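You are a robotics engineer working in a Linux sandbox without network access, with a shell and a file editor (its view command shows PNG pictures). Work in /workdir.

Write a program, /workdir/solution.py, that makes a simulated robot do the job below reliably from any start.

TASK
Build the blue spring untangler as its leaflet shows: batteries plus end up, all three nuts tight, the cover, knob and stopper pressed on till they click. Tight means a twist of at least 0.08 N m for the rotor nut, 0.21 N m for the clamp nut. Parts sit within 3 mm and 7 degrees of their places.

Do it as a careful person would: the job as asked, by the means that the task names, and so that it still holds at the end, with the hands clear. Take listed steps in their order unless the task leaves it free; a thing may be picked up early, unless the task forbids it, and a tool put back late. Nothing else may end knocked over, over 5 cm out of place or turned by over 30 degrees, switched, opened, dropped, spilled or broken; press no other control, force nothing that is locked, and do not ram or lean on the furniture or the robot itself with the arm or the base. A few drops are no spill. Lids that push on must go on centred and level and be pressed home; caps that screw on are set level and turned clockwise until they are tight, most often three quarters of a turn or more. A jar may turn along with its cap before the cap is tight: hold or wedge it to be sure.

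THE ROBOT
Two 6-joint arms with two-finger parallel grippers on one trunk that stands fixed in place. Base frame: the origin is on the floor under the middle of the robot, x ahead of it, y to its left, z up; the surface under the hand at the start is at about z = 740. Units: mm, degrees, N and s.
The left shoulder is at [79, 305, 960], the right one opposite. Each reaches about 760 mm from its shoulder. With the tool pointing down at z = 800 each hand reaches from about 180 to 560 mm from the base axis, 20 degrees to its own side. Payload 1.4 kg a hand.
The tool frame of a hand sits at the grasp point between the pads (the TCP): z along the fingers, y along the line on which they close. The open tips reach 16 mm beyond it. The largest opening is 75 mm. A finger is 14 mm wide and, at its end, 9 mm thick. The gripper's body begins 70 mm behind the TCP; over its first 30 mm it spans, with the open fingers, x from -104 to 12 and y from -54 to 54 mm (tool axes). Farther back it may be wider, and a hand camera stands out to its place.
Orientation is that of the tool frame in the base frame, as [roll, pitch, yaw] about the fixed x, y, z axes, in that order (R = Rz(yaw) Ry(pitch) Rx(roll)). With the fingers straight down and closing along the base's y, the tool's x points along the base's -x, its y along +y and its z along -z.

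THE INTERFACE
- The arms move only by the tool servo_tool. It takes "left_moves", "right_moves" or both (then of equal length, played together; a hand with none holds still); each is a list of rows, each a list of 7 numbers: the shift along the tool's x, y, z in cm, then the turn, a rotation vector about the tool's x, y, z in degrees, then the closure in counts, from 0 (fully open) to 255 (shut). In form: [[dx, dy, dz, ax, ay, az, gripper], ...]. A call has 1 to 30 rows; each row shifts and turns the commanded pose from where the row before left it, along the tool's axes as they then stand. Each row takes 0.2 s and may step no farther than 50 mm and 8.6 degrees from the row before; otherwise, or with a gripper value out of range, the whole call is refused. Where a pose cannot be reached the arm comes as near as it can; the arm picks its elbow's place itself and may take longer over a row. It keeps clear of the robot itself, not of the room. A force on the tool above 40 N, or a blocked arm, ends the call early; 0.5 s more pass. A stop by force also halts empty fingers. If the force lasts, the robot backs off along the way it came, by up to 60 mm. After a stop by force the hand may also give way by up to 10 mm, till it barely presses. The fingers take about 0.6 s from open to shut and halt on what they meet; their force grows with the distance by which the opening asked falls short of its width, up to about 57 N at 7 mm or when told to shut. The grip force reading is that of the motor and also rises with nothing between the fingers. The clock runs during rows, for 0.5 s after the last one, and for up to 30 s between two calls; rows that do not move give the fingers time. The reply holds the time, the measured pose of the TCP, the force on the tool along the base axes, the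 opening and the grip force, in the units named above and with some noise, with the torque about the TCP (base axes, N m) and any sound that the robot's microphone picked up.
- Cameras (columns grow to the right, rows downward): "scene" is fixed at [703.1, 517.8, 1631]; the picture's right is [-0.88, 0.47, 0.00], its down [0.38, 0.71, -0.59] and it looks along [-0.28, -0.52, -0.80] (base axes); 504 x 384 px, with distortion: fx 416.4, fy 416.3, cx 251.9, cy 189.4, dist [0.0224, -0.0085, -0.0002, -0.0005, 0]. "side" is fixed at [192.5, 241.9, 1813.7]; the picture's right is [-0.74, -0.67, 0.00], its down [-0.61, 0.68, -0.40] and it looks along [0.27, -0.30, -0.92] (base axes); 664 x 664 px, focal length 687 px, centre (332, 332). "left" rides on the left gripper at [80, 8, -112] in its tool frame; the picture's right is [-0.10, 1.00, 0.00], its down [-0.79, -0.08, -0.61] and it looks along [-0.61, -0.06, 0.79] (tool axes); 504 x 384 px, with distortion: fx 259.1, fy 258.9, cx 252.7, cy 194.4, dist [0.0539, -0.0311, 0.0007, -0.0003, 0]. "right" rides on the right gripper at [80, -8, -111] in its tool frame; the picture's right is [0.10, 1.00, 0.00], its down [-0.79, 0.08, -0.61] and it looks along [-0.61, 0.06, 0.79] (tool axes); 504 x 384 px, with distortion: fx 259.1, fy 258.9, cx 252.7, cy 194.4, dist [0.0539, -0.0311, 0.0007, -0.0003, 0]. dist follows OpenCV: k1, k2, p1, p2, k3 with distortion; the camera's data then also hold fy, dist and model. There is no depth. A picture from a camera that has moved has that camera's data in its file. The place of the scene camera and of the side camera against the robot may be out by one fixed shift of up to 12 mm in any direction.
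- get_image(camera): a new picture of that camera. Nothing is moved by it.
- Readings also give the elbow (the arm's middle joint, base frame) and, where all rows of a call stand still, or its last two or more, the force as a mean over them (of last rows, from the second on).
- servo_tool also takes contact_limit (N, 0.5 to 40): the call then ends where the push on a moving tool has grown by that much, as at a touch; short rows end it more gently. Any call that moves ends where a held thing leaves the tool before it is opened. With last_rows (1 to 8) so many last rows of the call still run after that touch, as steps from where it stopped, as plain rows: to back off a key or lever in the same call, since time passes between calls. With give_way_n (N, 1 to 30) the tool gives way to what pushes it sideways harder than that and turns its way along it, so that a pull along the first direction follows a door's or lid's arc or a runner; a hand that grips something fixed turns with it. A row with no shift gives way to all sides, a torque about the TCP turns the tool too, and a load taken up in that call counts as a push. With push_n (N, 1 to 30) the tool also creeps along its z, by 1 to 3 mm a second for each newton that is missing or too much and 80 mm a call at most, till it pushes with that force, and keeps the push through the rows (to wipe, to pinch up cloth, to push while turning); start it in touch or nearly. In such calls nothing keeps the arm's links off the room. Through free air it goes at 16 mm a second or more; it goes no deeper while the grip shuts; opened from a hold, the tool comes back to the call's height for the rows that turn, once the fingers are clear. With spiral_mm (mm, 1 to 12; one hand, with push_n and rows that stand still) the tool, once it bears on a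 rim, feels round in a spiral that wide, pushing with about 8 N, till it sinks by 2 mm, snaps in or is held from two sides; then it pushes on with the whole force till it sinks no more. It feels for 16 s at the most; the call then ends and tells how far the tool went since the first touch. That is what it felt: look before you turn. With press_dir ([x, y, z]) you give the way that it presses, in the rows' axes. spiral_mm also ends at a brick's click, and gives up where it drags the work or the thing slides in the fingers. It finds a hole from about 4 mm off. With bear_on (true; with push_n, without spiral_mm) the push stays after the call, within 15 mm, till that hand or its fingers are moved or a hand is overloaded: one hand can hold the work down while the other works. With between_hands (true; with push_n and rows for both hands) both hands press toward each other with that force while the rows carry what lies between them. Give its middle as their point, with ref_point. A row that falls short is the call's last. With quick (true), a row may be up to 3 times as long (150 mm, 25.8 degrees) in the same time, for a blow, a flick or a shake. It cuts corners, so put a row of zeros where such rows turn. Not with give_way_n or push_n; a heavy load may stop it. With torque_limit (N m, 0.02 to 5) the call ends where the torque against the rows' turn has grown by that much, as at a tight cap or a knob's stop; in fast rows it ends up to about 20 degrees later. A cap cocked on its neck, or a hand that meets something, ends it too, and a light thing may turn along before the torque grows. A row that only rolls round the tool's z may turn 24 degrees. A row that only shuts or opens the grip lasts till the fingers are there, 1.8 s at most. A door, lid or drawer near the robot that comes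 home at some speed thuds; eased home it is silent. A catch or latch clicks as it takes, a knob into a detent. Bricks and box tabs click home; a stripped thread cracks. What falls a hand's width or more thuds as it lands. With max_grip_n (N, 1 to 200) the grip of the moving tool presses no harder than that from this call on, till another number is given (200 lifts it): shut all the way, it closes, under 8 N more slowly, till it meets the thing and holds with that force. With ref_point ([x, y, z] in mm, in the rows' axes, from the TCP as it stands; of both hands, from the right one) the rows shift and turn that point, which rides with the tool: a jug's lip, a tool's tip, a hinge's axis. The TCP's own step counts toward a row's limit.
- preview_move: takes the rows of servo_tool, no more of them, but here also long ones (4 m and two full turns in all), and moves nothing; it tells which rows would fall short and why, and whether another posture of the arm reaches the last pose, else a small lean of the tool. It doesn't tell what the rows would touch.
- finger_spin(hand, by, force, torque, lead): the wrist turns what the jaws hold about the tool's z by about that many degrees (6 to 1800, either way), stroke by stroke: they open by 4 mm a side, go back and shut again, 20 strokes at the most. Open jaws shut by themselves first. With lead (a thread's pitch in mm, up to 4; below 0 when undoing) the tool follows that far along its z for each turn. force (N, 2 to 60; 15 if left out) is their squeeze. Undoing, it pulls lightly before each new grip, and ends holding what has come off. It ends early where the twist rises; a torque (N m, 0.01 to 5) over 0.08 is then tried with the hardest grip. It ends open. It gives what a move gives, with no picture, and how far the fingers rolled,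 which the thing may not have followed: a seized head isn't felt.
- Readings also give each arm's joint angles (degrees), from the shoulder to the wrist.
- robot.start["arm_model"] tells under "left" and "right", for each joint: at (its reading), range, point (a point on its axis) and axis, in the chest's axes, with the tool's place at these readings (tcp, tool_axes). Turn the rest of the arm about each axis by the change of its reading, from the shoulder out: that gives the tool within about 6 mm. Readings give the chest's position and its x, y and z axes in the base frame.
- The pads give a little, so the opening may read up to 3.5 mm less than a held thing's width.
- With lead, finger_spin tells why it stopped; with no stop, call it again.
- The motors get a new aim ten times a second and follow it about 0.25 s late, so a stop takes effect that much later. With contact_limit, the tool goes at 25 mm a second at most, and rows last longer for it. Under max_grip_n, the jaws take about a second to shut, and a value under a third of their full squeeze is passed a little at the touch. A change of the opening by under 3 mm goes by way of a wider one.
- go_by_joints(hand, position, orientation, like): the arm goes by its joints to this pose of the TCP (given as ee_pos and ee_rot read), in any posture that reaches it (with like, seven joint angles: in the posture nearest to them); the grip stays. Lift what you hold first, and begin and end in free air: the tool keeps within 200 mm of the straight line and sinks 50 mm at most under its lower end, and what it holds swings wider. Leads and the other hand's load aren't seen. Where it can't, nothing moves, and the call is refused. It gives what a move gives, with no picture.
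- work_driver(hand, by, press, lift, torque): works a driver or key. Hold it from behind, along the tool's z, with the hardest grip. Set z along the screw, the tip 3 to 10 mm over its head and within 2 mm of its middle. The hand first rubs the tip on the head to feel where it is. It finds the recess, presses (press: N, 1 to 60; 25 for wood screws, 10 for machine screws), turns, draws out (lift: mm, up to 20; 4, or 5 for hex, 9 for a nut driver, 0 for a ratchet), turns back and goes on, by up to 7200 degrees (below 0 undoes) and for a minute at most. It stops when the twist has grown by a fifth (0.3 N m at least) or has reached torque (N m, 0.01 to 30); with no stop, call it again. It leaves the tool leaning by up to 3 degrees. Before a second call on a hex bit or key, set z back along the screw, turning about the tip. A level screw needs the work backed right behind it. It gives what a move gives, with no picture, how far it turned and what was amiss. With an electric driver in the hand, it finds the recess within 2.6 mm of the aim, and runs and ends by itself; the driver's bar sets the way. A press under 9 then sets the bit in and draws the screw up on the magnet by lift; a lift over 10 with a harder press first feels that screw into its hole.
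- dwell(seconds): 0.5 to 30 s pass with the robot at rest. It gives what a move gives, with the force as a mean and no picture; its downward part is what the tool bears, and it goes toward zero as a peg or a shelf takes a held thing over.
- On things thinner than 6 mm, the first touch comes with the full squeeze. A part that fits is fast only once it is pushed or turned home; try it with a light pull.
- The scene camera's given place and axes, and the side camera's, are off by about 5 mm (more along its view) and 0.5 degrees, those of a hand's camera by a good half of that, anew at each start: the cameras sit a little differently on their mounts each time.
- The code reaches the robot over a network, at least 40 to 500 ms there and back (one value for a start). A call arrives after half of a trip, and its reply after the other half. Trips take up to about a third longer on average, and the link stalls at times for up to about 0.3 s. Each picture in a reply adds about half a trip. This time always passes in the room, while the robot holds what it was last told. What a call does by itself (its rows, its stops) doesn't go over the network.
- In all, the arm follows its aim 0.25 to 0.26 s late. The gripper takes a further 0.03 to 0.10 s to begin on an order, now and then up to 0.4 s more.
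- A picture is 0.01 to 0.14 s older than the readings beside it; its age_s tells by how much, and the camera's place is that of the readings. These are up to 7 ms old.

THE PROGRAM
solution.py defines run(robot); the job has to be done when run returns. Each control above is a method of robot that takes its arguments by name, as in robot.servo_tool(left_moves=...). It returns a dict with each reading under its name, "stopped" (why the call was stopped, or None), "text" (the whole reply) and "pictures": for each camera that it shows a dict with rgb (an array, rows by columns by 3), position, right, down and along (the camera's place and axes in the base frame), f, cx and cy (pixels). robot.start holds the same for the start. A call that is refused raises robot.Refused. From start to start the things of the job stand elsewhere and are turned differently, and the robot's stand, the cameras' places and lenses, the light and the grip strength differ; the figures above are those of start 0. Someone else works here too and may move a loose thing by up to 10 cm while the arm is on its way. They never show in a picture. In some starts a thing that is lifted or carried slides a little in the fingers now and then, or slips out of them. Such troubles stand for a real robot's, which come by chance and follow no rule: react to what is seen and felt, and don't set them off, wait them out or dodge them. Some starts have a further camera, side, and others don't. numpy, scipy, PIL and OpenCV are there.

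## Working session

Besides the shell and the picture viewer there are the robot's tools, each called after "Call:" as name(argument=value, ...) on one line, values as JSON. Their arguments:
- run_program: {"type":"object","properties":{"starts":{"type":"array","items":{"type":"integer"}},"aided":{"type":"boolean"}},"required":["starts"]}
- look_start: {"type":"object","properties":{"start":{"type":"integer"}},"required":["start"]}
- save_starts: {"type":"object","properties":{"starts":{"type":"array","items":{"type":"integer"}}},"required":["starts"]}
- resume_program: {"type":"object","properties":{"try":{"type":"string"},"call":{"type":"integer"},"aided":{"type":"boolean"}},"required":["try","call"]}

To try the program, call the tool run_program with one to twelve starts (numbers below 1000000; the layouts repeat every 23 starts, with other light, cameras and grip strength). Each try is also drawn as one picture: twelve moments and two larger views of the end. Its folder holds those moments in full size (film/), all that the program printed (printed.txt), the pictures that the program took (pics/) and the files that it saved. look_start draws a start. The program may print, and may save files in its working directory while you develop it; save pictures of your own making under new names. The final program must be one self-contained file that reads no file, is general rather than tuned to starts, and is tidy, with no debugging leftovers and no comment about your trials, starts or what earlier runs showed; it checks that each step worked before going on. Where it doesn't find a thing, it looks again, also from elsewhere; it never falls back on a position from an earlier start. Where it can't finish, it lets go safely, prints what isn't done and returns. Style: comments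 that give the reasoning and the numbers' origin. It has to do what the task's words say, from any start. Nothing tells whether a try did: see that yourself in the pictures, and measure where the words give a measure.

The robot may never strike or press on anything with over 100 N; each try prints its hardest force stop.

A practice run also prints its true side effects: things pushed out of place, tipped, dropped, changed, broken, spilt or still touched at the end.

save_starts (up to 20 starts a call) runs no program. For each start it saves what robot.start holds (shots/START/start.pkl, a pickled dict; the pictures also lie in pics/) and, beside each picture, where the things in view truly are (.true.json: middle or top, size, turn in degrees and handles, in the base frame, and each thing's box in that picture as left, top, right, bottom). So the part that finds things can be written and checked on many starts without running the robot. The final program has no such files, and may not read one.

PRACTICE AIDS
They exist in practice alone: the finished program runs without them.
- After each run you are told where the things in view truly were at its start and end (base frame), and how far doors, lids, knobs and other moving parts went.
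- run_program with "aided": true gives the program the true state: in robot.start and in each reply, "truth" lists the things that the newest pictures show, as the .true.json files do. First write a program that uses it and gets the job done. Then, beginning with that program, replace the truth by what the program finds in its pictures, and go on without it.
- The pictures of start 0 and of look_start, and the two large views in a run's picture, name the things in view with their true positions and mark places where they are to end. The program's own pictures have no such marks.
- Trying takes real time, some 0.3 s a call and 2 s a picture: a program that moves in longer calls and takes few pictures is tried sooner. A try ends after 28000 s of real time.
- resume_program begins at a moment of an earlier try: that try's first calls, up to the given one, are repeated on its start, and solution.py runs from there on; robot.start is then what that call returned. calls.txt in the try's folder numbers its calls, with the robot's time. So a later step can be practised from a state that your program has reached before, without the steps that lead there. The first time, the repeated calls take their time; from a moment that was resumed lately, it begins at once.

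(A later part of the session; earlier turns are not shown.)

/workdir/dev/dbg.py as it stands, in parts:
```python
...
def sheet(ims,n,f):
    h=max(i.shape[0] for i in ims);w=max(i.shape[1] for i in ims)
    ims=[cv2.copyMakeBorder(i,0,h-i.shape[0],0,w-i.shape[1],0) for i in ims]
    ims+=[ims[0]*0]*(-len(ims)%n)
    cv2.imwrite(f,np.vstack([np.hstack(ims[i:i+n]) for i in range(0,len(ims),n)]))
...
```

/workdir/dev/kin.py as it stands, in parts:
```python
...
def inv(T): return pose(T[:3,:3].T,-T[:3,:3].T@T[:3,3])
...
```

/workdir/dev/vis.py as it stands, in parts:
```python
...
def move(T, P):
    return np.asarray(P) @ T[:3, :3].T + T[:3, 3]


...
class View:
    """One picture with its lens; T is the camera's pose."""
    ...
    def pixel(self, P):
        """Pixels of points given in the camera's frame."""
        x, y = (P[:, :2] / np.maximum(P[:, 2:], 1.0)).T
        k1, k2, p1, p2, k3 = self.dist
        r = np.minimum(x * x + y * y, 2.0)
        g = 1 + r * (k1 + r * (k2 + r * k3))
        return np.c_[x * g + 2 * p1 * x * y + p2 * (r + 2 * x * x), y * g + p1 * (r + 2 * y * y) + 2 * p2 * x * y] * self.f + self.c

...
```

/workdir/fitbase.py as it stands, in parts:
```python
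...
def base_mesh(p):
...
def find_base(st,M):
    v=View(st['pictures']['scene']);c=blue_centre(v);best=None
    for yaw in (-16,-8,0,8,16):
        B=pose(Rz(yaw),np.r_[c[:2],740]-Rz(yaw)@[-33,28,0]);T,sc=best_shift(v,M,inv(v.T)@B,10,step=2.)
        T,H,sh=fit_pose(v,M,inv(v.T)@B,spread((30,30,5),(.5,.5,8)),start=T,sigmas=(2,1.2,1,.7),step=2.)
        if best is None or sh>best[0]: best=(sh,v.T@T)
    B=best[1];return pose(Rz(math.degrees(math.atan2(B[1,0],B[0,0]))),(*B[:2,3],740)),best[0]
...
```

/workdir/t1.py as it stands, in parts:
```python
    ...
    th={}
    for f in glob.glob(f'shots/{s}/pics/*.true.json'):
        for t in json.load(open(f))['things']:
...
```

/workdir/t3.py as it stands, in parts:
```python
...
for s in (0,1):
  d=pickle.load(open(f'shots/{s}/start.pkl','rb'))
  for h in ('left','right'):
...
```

```bash
cd /workdir; cat t10.py t14.py t19.py t15.py; python -c "
import pickle
print(pickle.load(open('partfits.pkl','rb')))
x=pickle.load(open('basefits3.pkl','rb'));print(type(x),len(x));print(x[0] if isinstance(x[0],dict) else x[-1])
"; ls start0/pics; cat shots/0/pics/*scene*.true.json | head -c 1500
```

```text
exec(open('fitbase.py').read().split("if __name__")[0])
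from scipy.optimize import least_squares
p,D=pickle.load(open('basefits3.pkl','rb'))
def torque(h,q):
    F=chain(h,q);m=[(.0,1,(0,0,132)),(1.2,1,(0,0,132)),(1.0,2,(122,0,40)),(.5,3,(0,0,-50)),(.8,5,(0,0,-70))]
    out=[]
    for j in (1,2,3):
        ax=F[j][:3,1];t=0
        for w,k,c in m:
            if k>=j: t+=w*9.81*np.cross(move(F[k],c)-F[j][:3,3],[0,0,-1])@ax/1000
        out.append(t)
    return np.array(out)
for key in sorted({(d[0],d[2]) for d in D}):
    dd=[d for d in D if (d[0],d[2])==key and d[7]>.6]
    if len(dd)<6: continue
    h=key[1];qs=[ik(h,cam_of(d[4])@inv(TC[h])) for d in dd];dd=[d for d,q in zip(dd,qs) if q is not None];qs=[q for q in qs if q is not None];ts=[torque(h,q) for q in qs]
    B0=dd[0][5]
    for name,use in (('off',[1]*6+[0]*3+[0]*6),('off+sag',[1]*9+[0]*6),('mount',[0]*9+[3]*6),('all',[1]*15)):
        use=np.array(use,float)
        def res(x,raw=False):
            B=pose(Rz(x[2]),B0[:3,3]+[x[0],x[1],0]);y=x[3:]*use;R=[]
            for d,q,t in zip(dd,qs,ts):
                qq=q+y[:6]*3;qq[1:4]+=y[6:9]*t*[.3,.5,1.5]
                C=fk(h,qq)@twist(np.r_[y[9:12]*2,y[12:15]*.01])@TC[h]
                E=inv(B)@C@d[6];R.append(np.r_[move(E,[-30,0,50])-[-30,0,50],np.degrees(logr(E[:3,:3]))*3])
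            if raw: return np.array(R)
            return np.r_[np.ravel(R)/1.5,x[3:],x[:2]/15,x[2]/1]
        s=least_squares(res,np.zeros(18),loss='soft_l1');R=res(s.x,True)
        print(key,len(dd),name,'med',np.median(np.abs(R),0)/[1,1,1,3,3,3],'B',s.x[:3],'dq',(s.x[3:9]*3*use[:6]).round(1),'sag',(s.x[9:12]*use[6:9]).round(1),'m',(s.x[12:]*use[9:]*[2,2,2,.57,.57,.57]).round(1))
    print((R/[1,1,1,3,3,3]).round(1).tolist())
exec(open('parts0.py').read())
from scipy.optimize import least_squares
# calibrate each arm of runs 006 so that close-ups have true camera poses
p,D=pickle.load(open('basefits3.pkl','rb'));CAL={}
for key in sorted({(d[0],d[2]) for d in D if d[0]}):
    dd=[d for d in D if (d[0],d[2])==key and d[7]>.6];h=key[1];qs=[ik(h,cam_of(d[4])@inv(TC[h])) for d in dd];dd=[d for d,q in zip(dd,qs) if q is not None];qs=[q for q in qs if q is not None]
    B0=dd[0][5]
    def res(x):
        B=pose(Rz(x[2]),B0[:3,3]+[x[0],x[1],0]);y=x[3:];R=[]
        for d,q in zip(dd,qs):
            E=inv(B)@fk(h,q+y[:6]*[.7,1,1,2,2,2])@twist(np.r_[y[6:9]*2,y[9:12]*.005])@TC[h]@d[6];R.append(np.r_[move(E,[-30,0,50])-[-30,0,50],np.degrees(logr(E[:3,:3]))*3])
        return np.r_[np.ravel(R),x[3:],x[:2]/15,x[2]/1]
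    CAL[key]=least_squares(res,np.zeros(15),loss='soft_l1').x[3:];print(key,len(dd),CAL[key])
out=[]
for s in (18,5,14,10):
    st,LOG,FR=pickle.load(open(f'runs/006_start{s}/log.pkl','rb'))
    for h,tag,r,pic in LOG:
        y=CAL.get((s,h),np.zeros(12));q=ik(h,cam_of(pic)@inv(TC[h]))
        if q is None: continue
        out.append((s,h,tag,pic,fk(h,q+y[:6]*[.7,1,1,2,2,2])@twist(np.r_[y[6:9]*2,y[9:12]*.005])@TC[h],st['truth']))
pickle.dump(out,open('views006.pkl','wb'))
exec(open('parts0.py').read())
ZS=(16,7,-12,-35,-56)
p=dict(tz=15,g=0,a0=4.5,a1=6,a2=7.5,a3=9.5,a4=12,b0=4.5,b1=11,b2=24,b3=42,b4=75,t0=2,t1=3.,t2=6.5,t3=13,t4=19)
def finger(p,s,w):
    rings=[]
    for k,z in reversed(list(enumerate((p.tz,)+ZS[1:]))):
        a,b,t=(p[c+str(k)] for c in 'abt');y=w/2+p.g
        ring=[(a,y,z),(a,y+t,z),(-b,y+t*.5,z),(-b,y,z)];ring=np.array(ring)*[1,s,1];rings.append(ring[::s])
    return loft(rings)
def hand_mesh(p,w):
    p=P(p);return Mesh(finger(p,1,w),finger(p,-1,w))
groups=[]
for s in (2,6,8,20):
    st,LOG,FR=pickle.load(open(f'runs/008_start{s}/log.pkl','rb'))
    for hh in SH:
        vs=[]
        for h,tag,r,pic,n in LOG:
            if tag!='finger' or r[h+'_width']<10 or h!=hh: continue
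            v=View(pic);v.hidden[240:]=1;vs.append((v,r[h+'_width']))
        T=inv(TC[hh]);groups.append(dict(vs=vs,T=T,T0=T))
# pose error is a shift and turn of the camera
free=[k for k in p if k not in('b0','b1','b2','b3','b4','a4')];p0=dict(p)
for s in (3,3,2.5,2,2,1.5,1.5,1.2,1,1,.8,.8):
    A=np.eye(len(free))/2**2;b=-np.array([p[k]-p0[k] for k in free])/2**2;rs=[]
    M=hand_mesh(p,50);dV=np.stack([(hand_mesh({**p,k:p[k]+.02},50).V-M.V)/.02 for k in free],2);sol=[]
    for g in groups:
        pr=spread(1.5,.3);Hh=pr.copy();C=0;gb=-pr@untwist(inv(g['T0'])@g['T']);X=g['T']
        for v,w in g['vs']:
            M=hand_mesh(p,w);E=Edges(v,M,X,(),3,shade=False);uv,n,G=E.frame(v,X)
            m=v.paint(M,X);sil=(v.sample(m.astype(np.float32),(uv+2*n)[None])[0]<.5)|(v.sample(m.astype(np.float32),(uv-2*n)[None])[0]<.5)
            e,t,Pp=E.ends,E.t,E.P;dP=dV[e[:,0]]*(1-t[:,:,None])+dV[e[:,1]]*t[:,:,None]
            where,power=E.peaks(v,uv,n,math.ceil(2.5*s))
            w=power**2/(power**2+25)*np.sqrt(power/10)*np.exp(-.5*(where/s)**2);m=w.sum(1);r=(w*where).sum(1)/(m+1e-9);W=m/(m+.3)*sil
            J=np.c_[G,np.cross(Pp,G)];Js=np.einsum('ni,nik->nk',G,dP);rs.append((W*r*r).sum()/W.sum())
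            Hh+=J.T@(J*W[:,None]);C=C+Js.T@(J*W[:,None]);gb+=J.T@(W*r);A+=Js.T@(Js*W[:,None]);b+=Js.T@(W*r)
        Hp=np.linalg.inv(Hh);A-=C@Hp@C.T;b-=C@Hp@gb;sol.append((Hp,gb,C))
    d=np.clip(np.linalg.solve(A,b),-2,2)
    for g,(Hp,gb,C) in zip(groups,sol): g['T']=g['T']@twist(Hp@(gb-C.T@d))
    for k,x in zip(free,d): p[k]+=float(x)
print({k:round(x,1) for k,x in p.items()},np.sqrt(np.mean(rs)));pickle.dump(p,open('handfit.pkl','wb'))
for g in groups: print(untwist(inv(g['T0'])@g['T'])*[1,1,1,57,57,57])
ims=[draw(g['vs'][k][0],[(hand_mesh(p,g['vs'][k][1]),g['T'])],4,(130,140,370,250),gamma=.5) for g,k in ((groups[4],0),(groups[5],3))]
sheet(ims,2,'v/a.png')
exec(open('parts0.py').read())
import sys,os
V=pickle.load(open('views006.pkl','rb'));RES=pickle.load(open('partfits.pkl','rb')) if os.path.exists('partfits.pkl') else {}
ims=[]
for name in PARTS:
    if not any(a in name for a in sys.argv[1:]): continue
    fn,p,sym,fixed=PARTS[name];make=maker(name);M=make(p);items=[];cand=[]
    for s,h,tag,pic,C,truth in V:
        for t in truth:
            if t['name']!=name or t['tilt']>5: continue
            c=move(inv(C),t['centre']);d=np.linalg.norm(c)
            if c[2]<60 or d>300: continue
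            v=View(pic,C);uv=v.pixel(c[None])[0]
            if not (50<uv[0]<454 and 30<uv[1]<150 or 200<uv[0]<305 and 30<uv[1]<240): continue
            cand.append((d,s,h,pic,C,t))
    for d,s,h,pic,C,t in sorted(cand,key=lambda x:x[0])[:20]:
        v=View(pic,C);hand_mask(v,h);best=[]
        for yaw in ([0] if not sym else [t['yaw']+a for a in (0,90,180,270)][:max(2,sym//90)]):
            T0=inv(C)@pose(Rz(yaw),(*t['centre'][:2],t['foot_top_z'][0]));T,sc=best_shift(v,M,T0,28,step=2.)
            pr=spread((15,15,3),(.7,.7,5));T,H,sh=fit_pose(v,M,T0,pr,start=T,sigmas=(3,2,1.5,1,.7),step=2.);best.append((sh,yaw-t['yaw'],T0,T))
        sh,dy,T0,T=max(best,key=lambda x:x[0])
        items.append(dict(view=v,T=T,T0=T0,prior=pr,share=sh,dy=dy,d=d))
    top=max(i['share'] for i in items);items=[i for i in items if i['share']>top*.72]
    print(name,len(items),[(round(i['share'],2),round(i['dy'])) for i in items])
    p=shape_fit(make,p,items,[k for k in p if k not in fixed],sig=(1.5,1.2,1,1,.8,.8,.7,.7),verbose=False,step=1.5);print({k:round(x,2) for k,x in p.items()},np.mean([i['share'] for i in items]).round(2))
    RES[name]=p;M=make(p)
    for it in items[:5]:
        v=it['view'];uv=v.pixel(move(it['T'],[M.V.mean(0)]))[0];w=min(64,np.ptp(v.pixel(move(it['T'],M.V)),axis=0).max()/2+6);ims.append(cv2.resize(draw(v,[(M,it['T'])],192/w,(uv[0]-w,uv[1]-w,uv[0]+w,uv[1]+w)),(384,384)))
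    ims+=[ims[0]*0]*(-len(ims)%5)
sheet(ims,5,'v/a.png');pickle.dump(RES,open('partfits.pkl','wb'))
{'beater rotor': {'r': 22.742630016679307, 'd': 9.001746854893337, 'a': 4.114349937655191, 'b': 5.384675781104252, 'o': 7.072010988473983, 'h': 16, 'i': 4.498962781173559, 'y': 16.08826844463123}, 'untangler drum': {'r': 27.210117909829517, 'h': 60, 'i': 23.628355571368115, 'w0': 18.32818499594424, 'w1': 35.94693880124265, 'wa': 14.067118158822648, 'k': 32.34878434373621, 'ky': 12.80724539276291, 'kz': 6.156065874100701}, 'spring cup': {'a': 21.72356145696465, 'b': 23.76469915175742, 'h': 38, 'w': 2.947644788352079, 'c': 5.149628266925867}, 'outlet chute': {'s': 2.08067286471523, 'x': -0.6883757343069098, 'z': 12.881040482094324, 'w': 13, 'h': 11.922235651097822, 't': 3.367375175568619, 'f': 1.6723000723314574, 'l': 21.235149006889724, 'a': 4.737172305449209, 'b': 8.049578564744378}, 'drum plate': {'r': 28.260869377829728, 'h': 8.881488314128388, 'i': 10.140061743577276, 'e': 11.314774042766862, 'ei': 4.089333229596053, 'y': 45, 'a': 9.235951359370857}, 'battery cell': {'r': 12.527817745028008, 'b': 37.144423458171765, 'h': 48.132990006569585, 'e': 0.6835273546508506, 'n': 3.281033696002081}, 'spacer ring': {'r': 11.374813954864923, 'h': 10, 'i': 7.296024888293926, 'c': 0.3389487721951382}, 'feed hopper': {'n': 8.718584823758748, 'z0': 8.343914085354422, 'c': 13.544242666896153, 'z1': 8.426359120633373, 'm': 10.184733758144533, 'r': 23.28954431352686, 'z2': 32.923873716151355, 'h': 42, 'i': 20.080279846901153}, 'battery cover': {'a': 36.5, 'b': 19.847131270659016, 'h': 27.249161773040534}, 'speed knob': {'r': 12.46381790161455, 'h': 17.5, 'e': 2.073565628084272}, 'rotor nut': {'n': 6.0618146214452855, 'z': 7.743916664063317, 'r': 8.728293134253278, 'h': 18, 'i': 2.787506720283835},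 'clamp nut': {'n': 7.923714447986919, 'z': 5.187861545366357, 'r': 13.480659233786735, 'c': 2.8668392580575763, 'h': 17, 'i': 3.7425723456674005}, 'beater peg': {'r': 4.055448993320296, 'e': 1.407329281961227, 'h': 32}}
<class 'tuple'> 2
{'px0': -118, 'px1': 44.7106431447051, 'py0': -65.77176302668727, 'py1': 132.45068837556713, 'pz': 6.645887485701569, 'pe': 1.5, 'hx0': -59.39589639025261, 'hx1': 37.424171388729526, 'hy0': -57.99946494011859, 'hy1': 57.920438580088195, 'hz': 52.55161786785795, 'he': 4.114539271743758, 'kx0': -104.19913222009988, 'kx1': -57.97242340141906, 'ky0': 70.19122264434102, 'ky1': 119.75404959199503, 'kz': 25.251420776667462, 'ke': 4.877816935048078, 'kx': -81.59356470086233, 'ky': 94.33713870666644, 'kr': 2.589157872506631, 'kt': 34.63107030182831, 'bx': 4.3959258355325534, 'by': 102.4214893384298, 'ba': 32.296799022176586, 'bb': 16.429889332320112, 'bz': 39.396639215888534, 'bw': 3.797285402892977, 'oa': 36.79202511448122, 'ob': 20.900350877159617, 'oz': 32.295981394584565, 'cx': -90.32413972576096, 'ca': 24.71640282896816, 'cb': 26.672101702495358, 'cz': 11.447795778469718, 'cw': 3.395391051057513, 'sx': -49.079057976762996, 'sa': 8.502790884914655, 'sb': 11.569765018094895, 'sz': 59.869299660898626, 'sw': 3.4916557629447005, 'post': 45.12221085653639, 'postr': 3.8197859493306794, 'postz': 138.61465653711653, 'thr': 120, 'shz': 83.51772794598797, 'shr': 2.7839310303131026, 'sqa': 3.8330926272308012, 'sqb': 5.368263540289056, 'sqz': 71.4133819620096, 'ri': 27.25594689648217, 'ro': 31.89156007671305, 'rz': 60.1972704276486, 'ra': 149.73072154503117, 'ch': 1.0}
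000_left.json
000_left.png
000_right.json
000_right.png
000_scene.json
000_scene.png
000_side.json
000_side.png
{"time_s": 0.0, "things": [{"name": "battery cell", "centre": [569.0, 79.0, 765.0], "size": [25.0, 25.0, 50.0], "yaw": -48.0, "tilt": 0, "foot_top_z": [740.0, 790.0], "box": [213, 247, 225, 267]}, {"name": "beater peg", "centre": [530.0, -442.0, 756.0], "size": [9.0, 9.0, 32.0], "yaw": 145.0, "tilt": 0, "foot_top_z": [740.0, 772.0], "box": [155, 111, 160, 121]}, {"name": "battery cell", "centre": [513.0, 144.0, 765.0], "size": [25.0, 25.0, 50.0], "yaw": 168.0, "tilt": 0, "foot_top_z": [740.0, 790.0], "box": [248, 259, 259, 279]}, {"name": "beater peg", "centre": [587.0, -424.0, 756.0], "size": [9.0, 9.0, 32.0], "yaw": 83.0, "tilt": 0, "foot_top_z": [740.0, 772.0], "box": [138, 122, 143, 131]}, {"name": "spacer ring", "centre": [508.0, 216.0, 745.0], "size": [24.0, 24.0, 10.0], "yaw": 103.0, "tilt": 0, "foot_top_z": [740.0, 750.0], "box": [266, 292, 276, 304]}, {"name": "beater rotor", "centre": [367.0, 182.0, 748.0], "size": [46.0, 45.0, 16.0], "yaw": 138.0, "tilt": 0, "foot_top_z": [740.0, 756.0], "box": [307, 250, 327, 269]}, {"name": "untangler drum", "centre": [467.0, -480.0, 770.0], "size": [54.0, 58.0, 60.0], "yaw": 150.0, "tilt": 0, "foot_top_z": [740.0, 800.0], "box": [160, 84, 182, 112]}, {"name": "outlet chute", "centre": [296.0, -284.0, 754.0], "size": [26.0, 43.0, 29.0], "yaw": -169.0, "tilt": 0, "foot_top_z": [740.0, 769.0], "box": [242, 113, 258, 129]}, {"name": "spring cup", "centre": [431.0, 55.0, 759.0], "size": [46.0, 42.0, 38.0], "yaw": 11.0, "tilt": 0, "fo
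```

View /workdir/start0/pics/000_side.png

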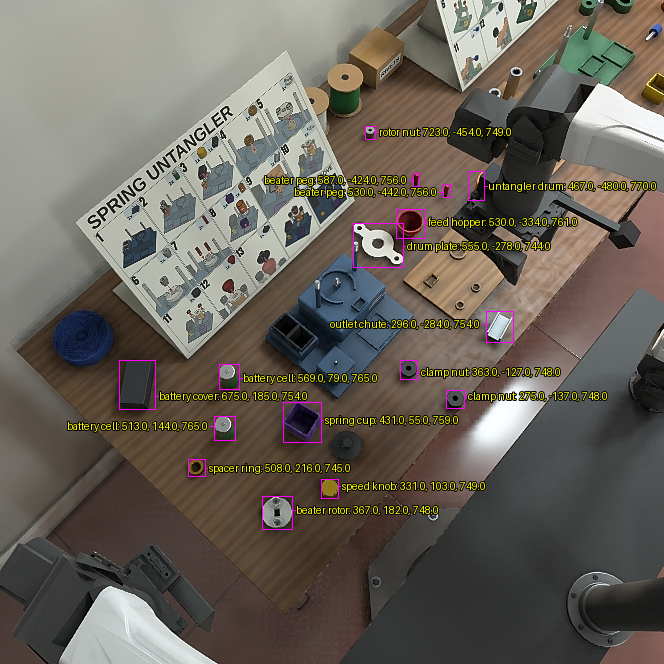

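```bash
cd /workdir; ls v | head -80; ls runs; ls runs/006_start18/pics | head -50
```

```text
a.png
b.png
002_start1
004_start0
005_start0
006_start10
006_start14
006_start18
006_start5
007_start0
007_start13
007_start3
008_start2
008_start20
008_start6
008_start8
000_left.json
000_left.png
000_right.json
000_right.png
000_scene.json
000_scene.png
000_side.json
000_side.png
005_left.json
005_left.png
007_left.json
007_left.png
009_left.json
009_left.png
012_left.json
012_left.png
015_left.json
015_left.png
017_left.json
017_left.png
022_left.json
022_left.png
024_left.json
024_left.png
027_left.json
027_left.png
031_left.json
031_left.png
034_left.json
034_left.png
038_left.json
038_left.png
041_left.json
041_left.png
045_left.json
045_left.png
048_left.json
048_left.png
053_right.json
053_right.png
055_right.json
055_right.png
057_right.json
057_right.png
060_right.json
060_right.png
062_right.json
062_right.png
066_right.json
066_right.png
```

```bash
cd /workdir; cat > s1.py <<'EOF'
exec(open('parts0.py').read())
import glob
V=pickle.load(open('views006.pkl','rb'))
print(len(V),{t for _,_,t,*_ in V})
for f in glob.glob('runs/007*/log.pkl'):
    x=pickle.load(open(f,'rb'));print(f,len(x),[ (a[0],a[1]) for a in x[1]][:40])
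x=pickle.load(open('runs/005_start0/log.pkl','rb'));print(len(x),[a.keys() for a,b in x][:1])
EOF
OMP_NUM_THREADS=1 python s1.py; ls runs/005_start0/pics runs/007_start0/pics; cat dev/ex3.py | head -60
```

```text
157 {'speed knob', 'beater peg', 'clamp nut', 'drum plate', 'outlet chute', 'base', 'spacer ring', 'battery cover', 'battery cell', 'untangler drum', 'rotor nut', 'spring cup', 'feed hopper', 'beater rotor'}
runs/007_start13/log.pkl 3 [('left', 'ring'), ('left', 'ring'), ('left', 'ring'), ('left', 'step'), ('left', 'step'), ('left', 'step'), ('left', 'step'), ('left', 'step'), ('left', 'step'), ('left', 'step'), ('left', 'step'), ('left', 'step'), ('left', 'step'), ('left', 'step'), ('left', 'step'), ('left', 'step'), ('left', 'step'), ('left', 'step'), ('left', 'step'), ('left', 'step'), ('left', 'step'), ('left', 'step'), ('left', 'step'), ('left', 'step'), ('left', 'step'), ('left', 'shake'), ('left', 'shake'), ('left', 'shake'), ('left', 'shake'), ('left', 'shake'), ('left', 'shake'), ('left', 'shake'), ('left', 'shake'), ('left', 'hand'), ('left', 'hand'), ('left', 'hand'), ('left', 'hand'), ('left', 'hand'), ('left', 'hand'), ('right', 'hand')]
runs/007_start3/log.pkl 3 [('left', 'ring'), ('left', 'ring'), ('left', 'ring'), ('left', 'step'), ('left', 'step'), ('left', 'step'), ('left', 'step'), ('left', 'step'), ('left', 'step'), ('left', 'step'), ('left', 'step'), ('left', 'step'), ('left', 'step'), ('left', 'step'), ('left', 'step'), ('left', 'step'), ('left', 'step'), ('left', 'step'), ('left', 'step'), ('left', 'step'), ('left', 'step'), ('left', 'step'), ('left', 'step'), ('left', 'step'), ('left', 'step'), ('left', 'shake'), ('left', 'shake'), ('left', 'shake'), ('left', 'shake'), ('left', 'shake'), ('left', 'shake'), ('left', 'shake'), ('left', 'shake'),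 ('left', 'hand'), ('left', 'hand'), ('left', 'hand'), ('left', 'hand'), ('left', 'hand'), ('left', 'hand'), ('right', 'hand')]
runs/007_start0/log.pkl 3 [('right', 'ring'), ('right', 'ring'), ('right', 'ring'), ('right', 'step'), ('right', 'step'), ('right', 'step'), ('right', 'step'), ('right', 'step'), ('right', 'step'), ('right', 'step'), ('right', 'step'), ('right', 'step'), ('right', 'step'), ('right', 'step'), ('right', 'step'), ('right', 'step'), ('right', 'step'), ('right', 'step'), ('right', 'step'), ('right', 'step'), ('right', 'step'), ('right', 'step'), ('right', 'step'), ('right', 'step'), ('right', 'step'), ('right', 'shake'), ('right', 'shake'), ('right', 'shake'), ('right', 'shake'), ('right', 'shake'), ('right', 'shake'), ('right', 'shake'), ('right', 'shake'), ('right', 'hand'), ('right', 'hand'), ('right', 'hand'), ('right', 'hand'), ('right', 'hand'), ('right', 'hand'), ('left', 'hand')]
16 [dict_keys(['stopped', 'text', 'time_s', 'left_ee_pos', 'left_ee_rot', 'left_wrist_force', 'left_ft_torque', 'left_width', 'left_grasp_force', 'left_joint angles', 'left_elbow', 'right_ee_pos', 'right_ee_rot', 'right_wrist_force', 'right_ft_torque', 'right_width', 'right_grasp_force', 'right_joint angles', 'right_elbow', 'chest position', 'chest axes', 'pictures'])]
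runs/005_start0/pics:
000_left.json
000_left.png
000_right.json
000_right.png
000_scene.json
000_scene.png
000_side.json
000_side.png
002_right.json
002_right.png
004_right.json
004_right.png
007_right.json
007_right.png
009_right.json
009_right.png
011_right.json
011_right.png
014_right.json
014_right.png
016_right.json
016_right.png
018_right.json
018_right.png
021_right.json
021_right.png
023_right.json
023_right.png
025_right.json
025_right.png
028_right.json
028_right.png
030_right.json
030_right.png
032_right.json
032_right.png
035_right.json
035_right.png
057_right.json
057_right.png

runs/007_start0/pics:
000_left.json
000_left.png
000_right.json
000_right.png
000_scene.json
000_scene.png
000_side.json
000_side.png
003_right.json
003_right.png
004_right.json
004_right.png
005_right.json
005_right.png
008_right.json
008_right.png
011_right.json
011_right.png
017_right.json
017_right.png
021_right.json
021_right.png
024_right.json
024_right.png
028_right.json
028_right.png
031_right.json
031_right.png
035_right.json
035_right.png
037_right.json
037_right.png
040_right.json
040_right.png
042_right.json
042_right.png
044_right.json
044_right.png
048_right.json
048_right.png
054_right.json
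054_right.png
058_right.json
058_right.png
061_right.json
061_right.png
065_right.json
065_right.png
068_right.json
068_right.png
072_right.json
072_right.png
074_right.json
074_right.png
077_right.json
077_right.png
079_right.json
079_right.png
082_right.json
082_right.png
084_right.json
084_right.png
087_right.json
087_right.png
089_right.json
089_right.png
092_right.json
092_right.png
095_right.json
095_right.png
097_right.json
097_right.png
100_right.json
100_right.png
105_right.json
105_right.png
107_right.json
107_right.png
110_right.json
110_right.png
113_right.json
113_right.png
116_right.json
116_right.png
119_right.json
119_right.png
126_left.json
126_left.png
128_left.json
128_left.png
131_left.json
131_left.png
134_left.json
134_left.png
137_left.json
137_left.png
140_left.json
140_left.png
LOG=[];FR=[]
def run(robot):
    cmd={}
    def keep(r): return {k:v for k,v in r.items() if k not in('text','truth','pictures')}
    def go(h,T):
        q=ik(h,T)
        r=robot.go_by_joints(hand=h,position=[float(x) for x in T[:3,3]],orientation=euler(T),like=j_of(h,q));cmd[h]=T;FR.append((h,'go',q,keep(r)));return r
    def path(h,qs,tag,g=0,**kw):
        rows=[]
        for q in qs:
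            T=fk(h,q);D=inv(cmd[h])@T;rows.append([*(D[:3,3]/10).tolist(),*np.degrees(logr(D[:3,:3])).tolist(),g]);cmd[h]=T
        r=robot.servo_tool(**{h+'_moves':rows},**kw);FR.append((h,tag,np.array(qs),keep(r)));return r
    def snap(h,tag):
        r=robot.get_image(camera=h);LOG.append((h,tag,FR[-1][3],r['pictures'][h],len(FR)))
    p=robot.start['pictures']['scene']
    hsv=cv2.cvtColor(p['rgb'],cv2.COLOR_RGB2HSV)
    m=((hsv[...,0]>95)&(hsv[...,0]<112)&(hsv[...,1]>70)).astype(np.uint8)
    m=cv2.morphologyEx(m,cv2.MORPH_OPEN,np.ones((5,5)))
    n,l,st,c=cv2.connectedComponentsWithStats(m);u,v=c[1+np.argmax(st[1:,4])]
    r=cam_of(p)[:3,:3]@[(u-p['cx'])/p['f'],(v-p['cy'])/p['f'],1];B=p['position']+r*(765-p['position'][2])/r[2]
    h='left' if B[1]>0 else 'right';o='right' if h=='left' else 'left';s=1 if h=='left' else -1
    go(o,fk(o,[-45*s,-10,100,60,0,0]))
    a0=math.degrees(math.atan2(B[1]-SH[h][1],B[0]-SH[h][0]))
    T=look_pose(h,B+[0,0,15],a0,42,290,0,12);q0=ik(h,T);print(q0)
    go(h,T)
    for k in range(3): snap(h,'ring')
    q=q0.copy()
    # all joints together: out, then small steps on, then small steps back
    for sg in (np.array([1,1,-1,1,1,1.]),np.array([-1,-1,-1,-1,1,-1.])):
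        for d,n in ((-3,3),(0,1),(3,3),(0,1),(0,5),(.3,1),(.3,1),(-.3,1),(-.3,1),(-.3,1),(-.3,1),(-.3,1),(-.3,1),(-.3,1),(-.3,1),(-.3,1),(-.3,1),(3,10),(-3,10),(2.4,3)):
            path(h,[q+sg*d*(k+1)/n for k in range(n)],'step');q=q+sg*d
            if d!=0 and (abs(d)>1 or len(FR)%2): snap(h,'step')
    # decaying shake
    for amp,n,per in ((1.2,14,2),(1.2,14,4),(1.5,28,4),(.8,14,4)):
        for d in (2,-2):
            q=q+d*np.array([1,1,-1,1,1,1.]);sg=np.array([1,1,-1,1,1,1.])
            path(h,[q-sg*d/2,q]+[q+sg*amp*(1-k/n)*(1 if (k%per)<per/2 else -1) for k in range(n-1)]+[q],f'shake{amp},{n},{per}');snap(h,'shake')
    # the hands seen by each other
    go(h,fk(h,[45*s,-10,100,60,0,0]))
    for a,b,sa in ((o,h,-s),(h,o,s)):
        c=np.array([360,30*sa,960.])
        for k,(yaw,tilt) in enumerate(((0,0),(-60*sa,0),(-130*sa,0),(-50*sa,50))):
            Ta=pose(Rz(yaw)@Ry(-tilt)@DOWN,c)
            if ik(a,Ta) is None: print('no',yaw);continue
            try:
                go(a,Ta)
                for az,el,dist in ((50*sa,5,300),(70*sa,25,300))[:1+(k<2)]:
                    Tb=look_pose(b,c+[0,0,50],az,el,dist,0,18)
                    if ik(b,Tb) is None: print('nob',az);continue
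                    go(b,Tb);snap(b,'hand')
            except robot.Refused as e: print(e)
        go(b,fk(b,[-45*sa,-10,100,60,0,0]));go(a,fk(a,[45*sa,-10,100,60,0,0]))
    pickle.dump((robot.start,LOG,FR),open('log.pkl','wb'))
```

```bash
cd /workdir; cat > s1.py <<'EOF'
exec(open('parts0.py').read())
x=pickle.load(open('runs/005_start0/log.pkl','rb'))
ims=[np.ascontiguousarray(b['pictures']['right']['rgb'][::-1,::-1,::-1]) for a,b in x]
sheet([cv2.resize(i,None,fx=.75,fy=.75) for i in ims],4,'v/a.png')
EOF
OMP_NUM_THREADS=1 python s1.py
```

```text
(no output)
```

View /workdir/v/a.png

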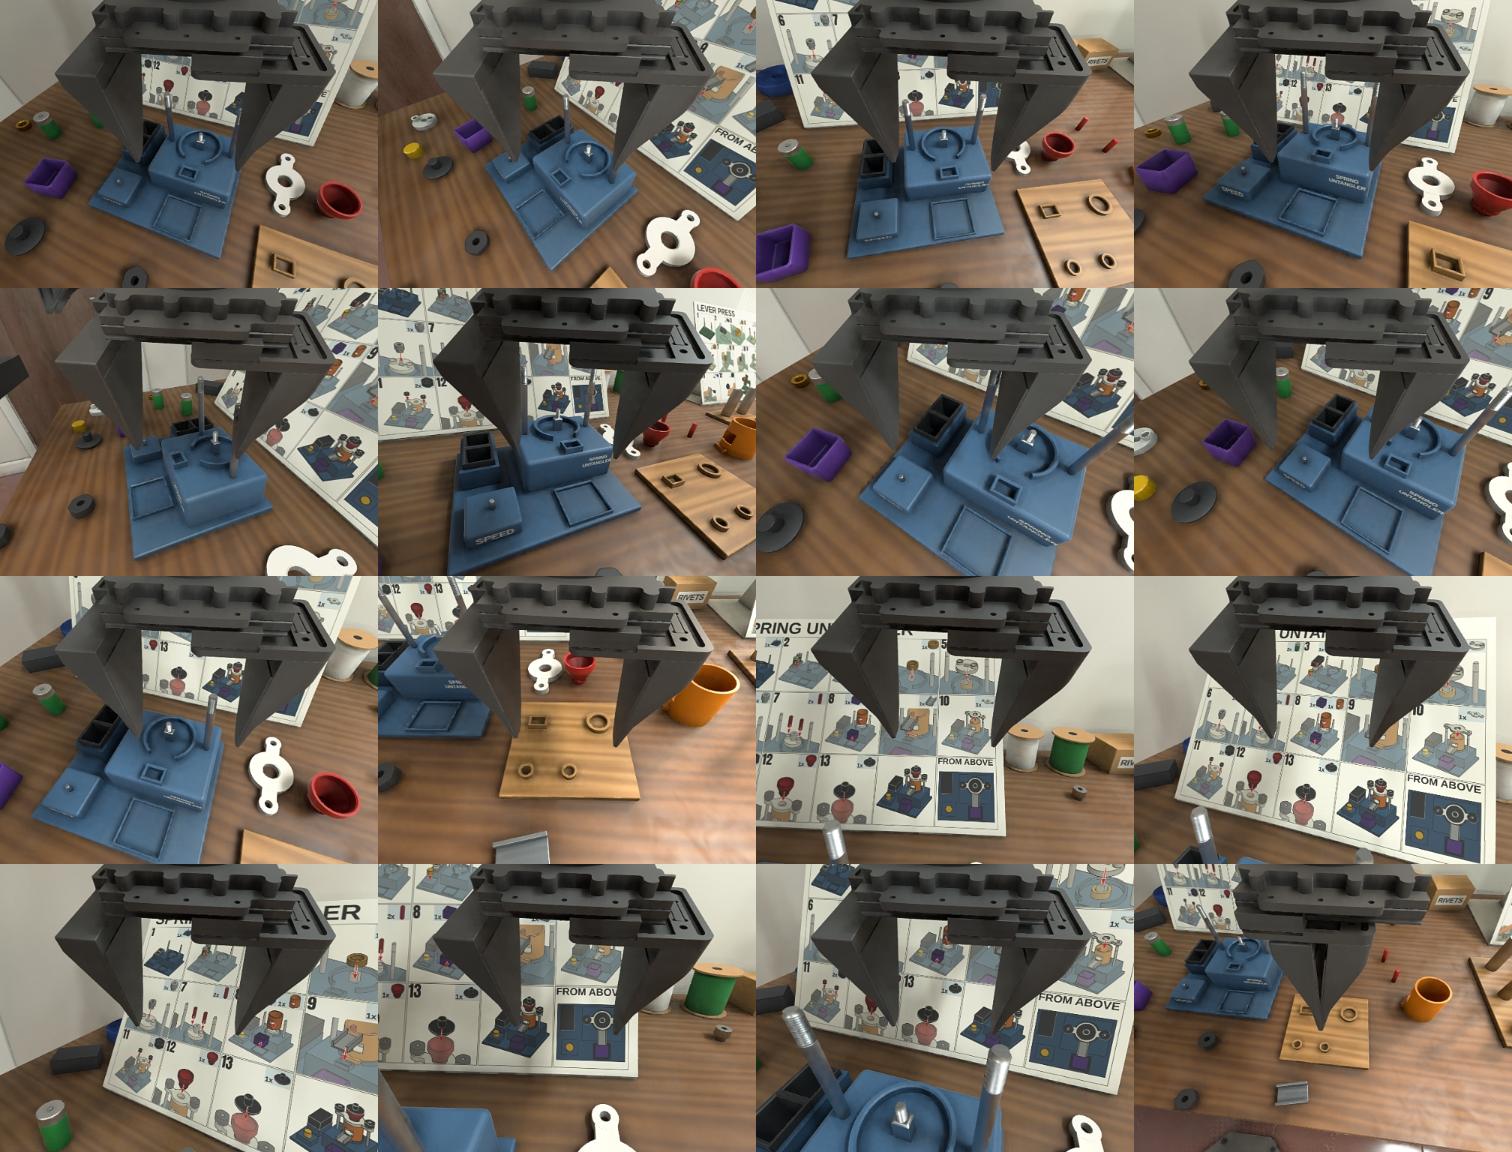

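```bash
cd /workdir; cat > s1.py <<'EOF'
exec(open('parts0.py').read())
x=pickle.load(open('runs/005_start0/log.pkl','rb'))
ims=[np.ascontiguousarray(b['pictures']['right']['rgb'][::-1,::-1,::-1]) for a,b in x]
def c(i,x0,y0,x1,y1,k,g=1): return cv2.resize((255*(ims[i][y0:y1,x0:x1]/255.)**g).astype('uint8'),None,fx=k,fy=k,interpolation=cv2.INTER_CUBIC)
sheet([c(13,0,100,380,290,2.6),c(14,40,110,420,300,2.6)],1,'v/a.png')
sheet([c(0,0,275,80,355,5,.6),c(1,45,185,125,265,5,.6),c(7,15,245,95,325,5,.6),c(6,0,275,80,355,5,.6),c(4,75,170,155,250,5,.6)],5,'v/b.png')
EOF
OMP_NUM_THREADS=1 python s1.py
```

```text
(no output)
```

View /workdir/v/a.png

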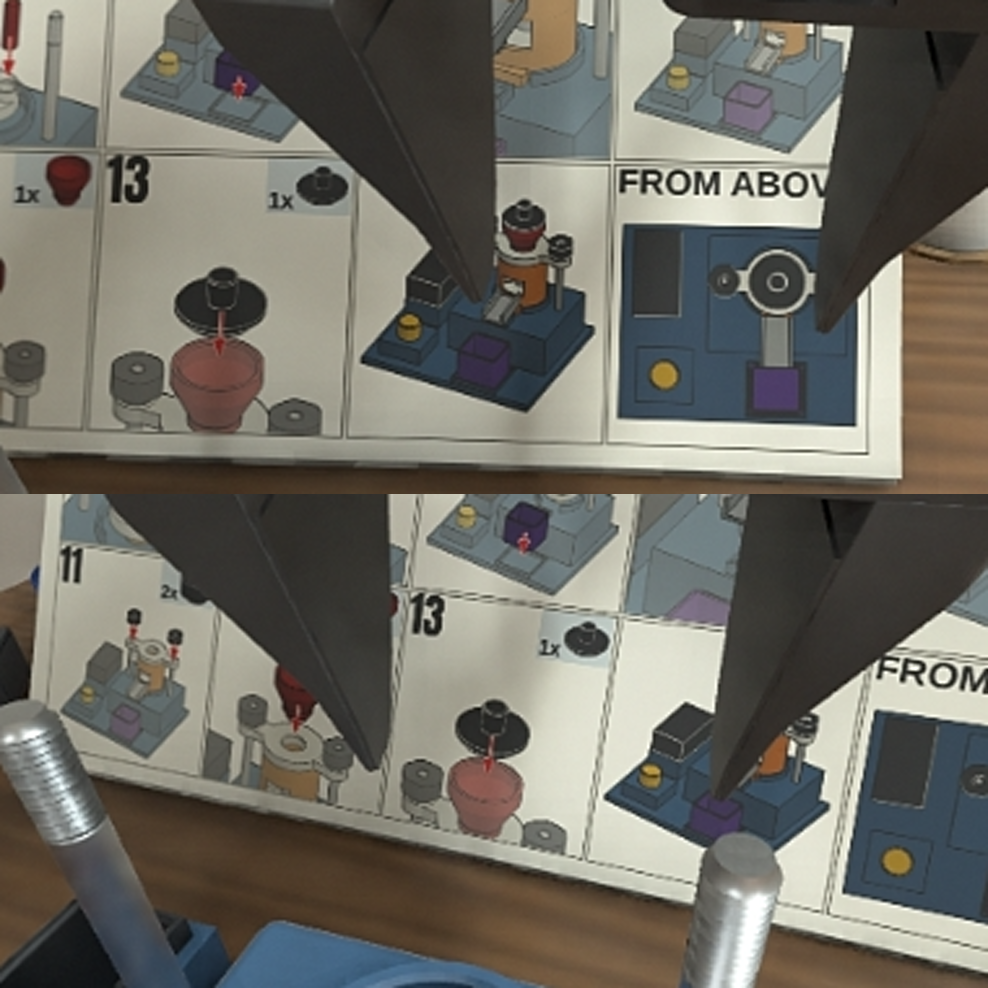

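View /workdir/v/b.png

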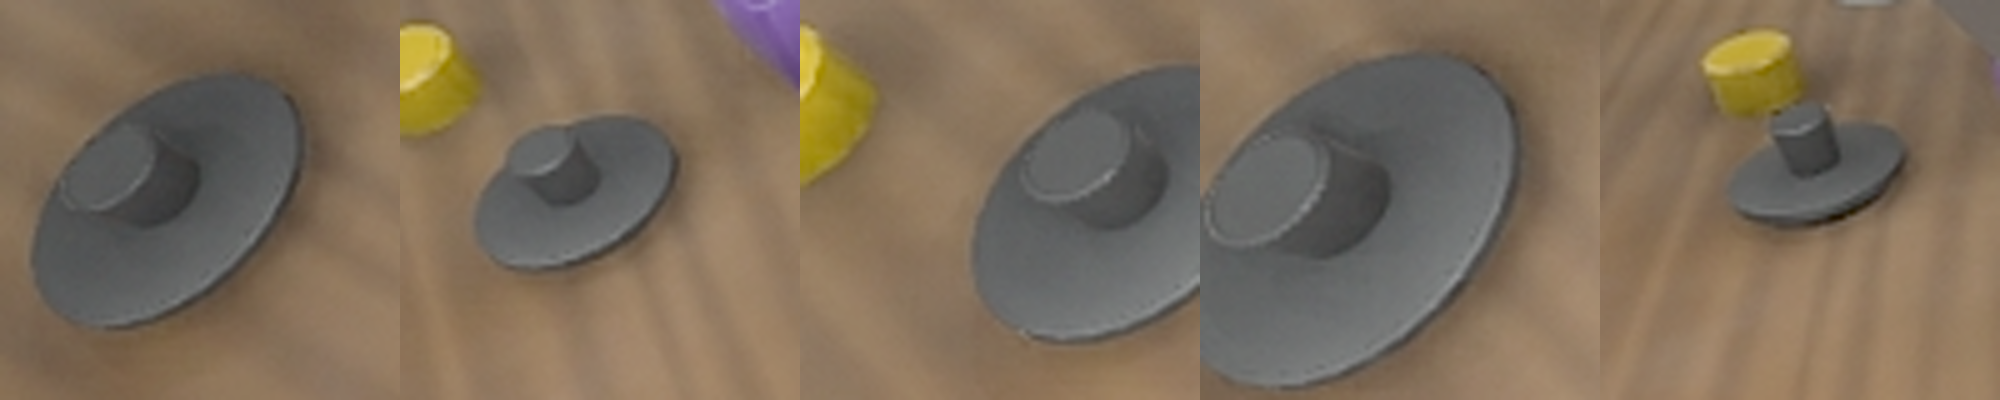

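```bash
cd /workdir; cat > s2.py <<'EOF'
exec(open('fitbase.py').read().split("if __name__")[0])
import json,glob
p,_=pickle.load(open('basefits3.pkl','rb'));M=base_mesh(p);out={};ims=[]
for s in range(40):
    st=pickle.load(open(f'shots/{s}/start.pkl','rb'));B,sh=find_base(st,M)
    th={}
    for f in glob.glob(f'shots/{s}/pics/*.true.json'):
        for t in json.load(open(f))['things']: th[(t['name'],tuple(t['centre']))]=t
    out[s]=(B,list(th.values()))
    if s<23: print(s,B[:2,3].round(),round(sh,2),len(th),st['chest position'],list(st['pictures']),'ys',min(t['centre'][1] for t in th.values())-B[1,3].round(),max(t['centre'][1] for t in th.values())-B[1,3].round(),'xs',min(t['centre'][0] for t in th.values())-B[0,3].round(),max(t['centre'][0] for t in th.values())-B[0,3].round())
    if s<23 and 'side' in st['pictures'] and len(ims)<8:
        v=View(st['pictures']['side']);k=1.6
        X,Y=np.meshgrid(np.arange(400,-400,-k),np.arange(550,-950,-k),indexing='ij')
        P=np.c_[X.ravel()+B[0,3],Y.ravel()+B[1,3],np.full(X.size,740)];uv=v.pixel(move(inv(v.T),P)).reshape(*X.shape,2).astype(np.float32)
        im=cv2.remap(v.rgb[...,::-1],uv[...,0],uv[...,1],cv2.INTER_LINEAR)
        for t in th.values(): cv2.circle(im,(int((550-t['centre'][1]+B[1,3])/k),int((400-t['centre'][0]+B[0,3])/k)),3,(0,255,0),-1)
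        for x in range(-300,400,100): cv2.line(im,(0,int((400-x)/k)),(12,int((400-x)/k)),(255,255,0))
        for y in range(-900,550,100): cv2.line(im,(int((550-y)/k),0),(int((550-y)/k),12 if y else 30),(255,255,0))
        cv2.putText(im,str(s),(20,40),0,1,(0,255,255),2);ims.append(im)
pickle.dump(out,open('layouts.pkl','wb'));sheet(ims[:6],2,'v/a.png')
EOF
OMP_NUM_THREADS=1 python s2.py
```

```text
0 [ 527. -134.] 0.85 16 [0.2, -0.0, 959.9] ['scene', 'right', 'left', 'side'] ys -346.0 350.0 xs -252.0 196.0
1 [579. -87.] 0.77 16 [-0.1, 0.1, 959.9] ['scene', 'right', 'left', 'side'] ys -366.0 349.0 xs -229.0 84.0
2 [ 533. -136.] 0.8 16 [0.0, 0.0, 960.2] ['scene', 'right', 'left', 'side'] ys -322.0 367.0 xs -240.0 176.0
3 [529.  11.] 0.82 16 [-0.0, -0.1, 960.0] ['scene', 'right', 'left', 'side'] ys -353.0 349.0 xs -238.0 198.0
4 [525.  56.] 0.82 16 [0.1, 0.0, 959.8] ['scene', 'right', 'left', 'side'] ys -322.0 365.0 xs -233.0 162.0
5 [579.  66.] 0.76 16 [0.1, 0.0, 960.1] ['scene', 'right', 'left', 'side'] ys -368.0 327.0 xs -232.0 128.0
6 [540.  43.] 0.88 16 [0.0, -0.1, 960.0] ['scene', 'right', 'left', 'side'] ys -324.0 379.0 xs -238.0 173.0
7 [529.  53.] 0.85 16 [0.3, 0.1, 960.1] ['scene', 'right', 'left', 'side'] ys -313.0 339.0 xs -249.0 144.0
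8 [531. -55.] 0.8 16 [0.2, -0.1, 959.9] ['scene', 'right', 'left', 'side'] ys -352.0 364.0 xs -235.0 143.0
9 [533.  45.] 0.82 16 [-0.1, -0.1, 959.9] ['scene', 'right', 'left', 'side'] ys -323.0 361.0 xs -210.0 134.0
10 [ 526. -102.] 0.74 16 [-0.2, 0.1, 960.1] ['scene', 'right', 'left', 'side'] ys -334.0 320.0 xs -235.0 120.0
11 [ 534. -150.] 0.75 16 [0.1, 0.0, 960.0] ['scene', 'right', 'left', 'side'] ys -338.0 365.0 xs -237.0 192.0
12 [539. 255.] 0.79 16 [0.0, -0.1, 959.9] ['scene', 'right', 'left', 'side'] ys -318.0 413.0 xs -245.0 160.0
13 [527.  62.] 0.75 16 [0.2, -0.2, 960.0] ['scene', 'right', 'left', 'side'] ys -322.0 353.0 xs -221.0 126.0
14 [524. 258.] 0.89 16 [-0.1, -0.1, 959.8] ['scene', 'right', 'left', 'side'] ys -323.0 361.0 xs -228.0 157.0
15 [532.  68.] 0.73 16 [0.1, 0.1, 960.3] ['scene', 'right', 'left', 'side'] ys -349.0 317.0 xs -241.0 72.0
16 [535.  61.] 0.81 16 [-0.1, -0.1, 959.9] ['scene', 'right', 'left', 'side'] ys -345.0 344.0 xs -227.0 194.0
17 [584. -89.] 0.8 16 [-0.0, 0.0, 960.0] ['scene', 'right', 'left', 'side'] ys -336.0 364.0 xs -254.0 161.0
18 [ 532. -157.] 0.87 16 [-0.1, -0.1, 960.1] ['scene', 'right', 'left', 'side'] ys -324.0 301.0 xs -234.0 84.0
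19 [528. -46.] 0.81 16 [0.0, -0.1, 959.9] ['scene', 'right', 'left', 'side'] ys -367.0 362.0 xs -212.0 143.0
20 [533.  64.] 0.82 16 [-0.0, -0.2, 960.0] ['scene', 'right', 'left', 'side'] ys -373.0 301.0 xs -247.0 85.0
21 [540. -46.] 0.83 16 [-0.1, 0.1, 960.0] ['scene', 'right', 'left', 'side'] ys -306.0 372.0 xs -234.0 102.0
22 [523. -42.] 0.76 16 [-0.1, -0.2, 959.9] ['scene', 'right', 'left', 'side'] ys -337.0 360.0 xs -256.0 161.0
```

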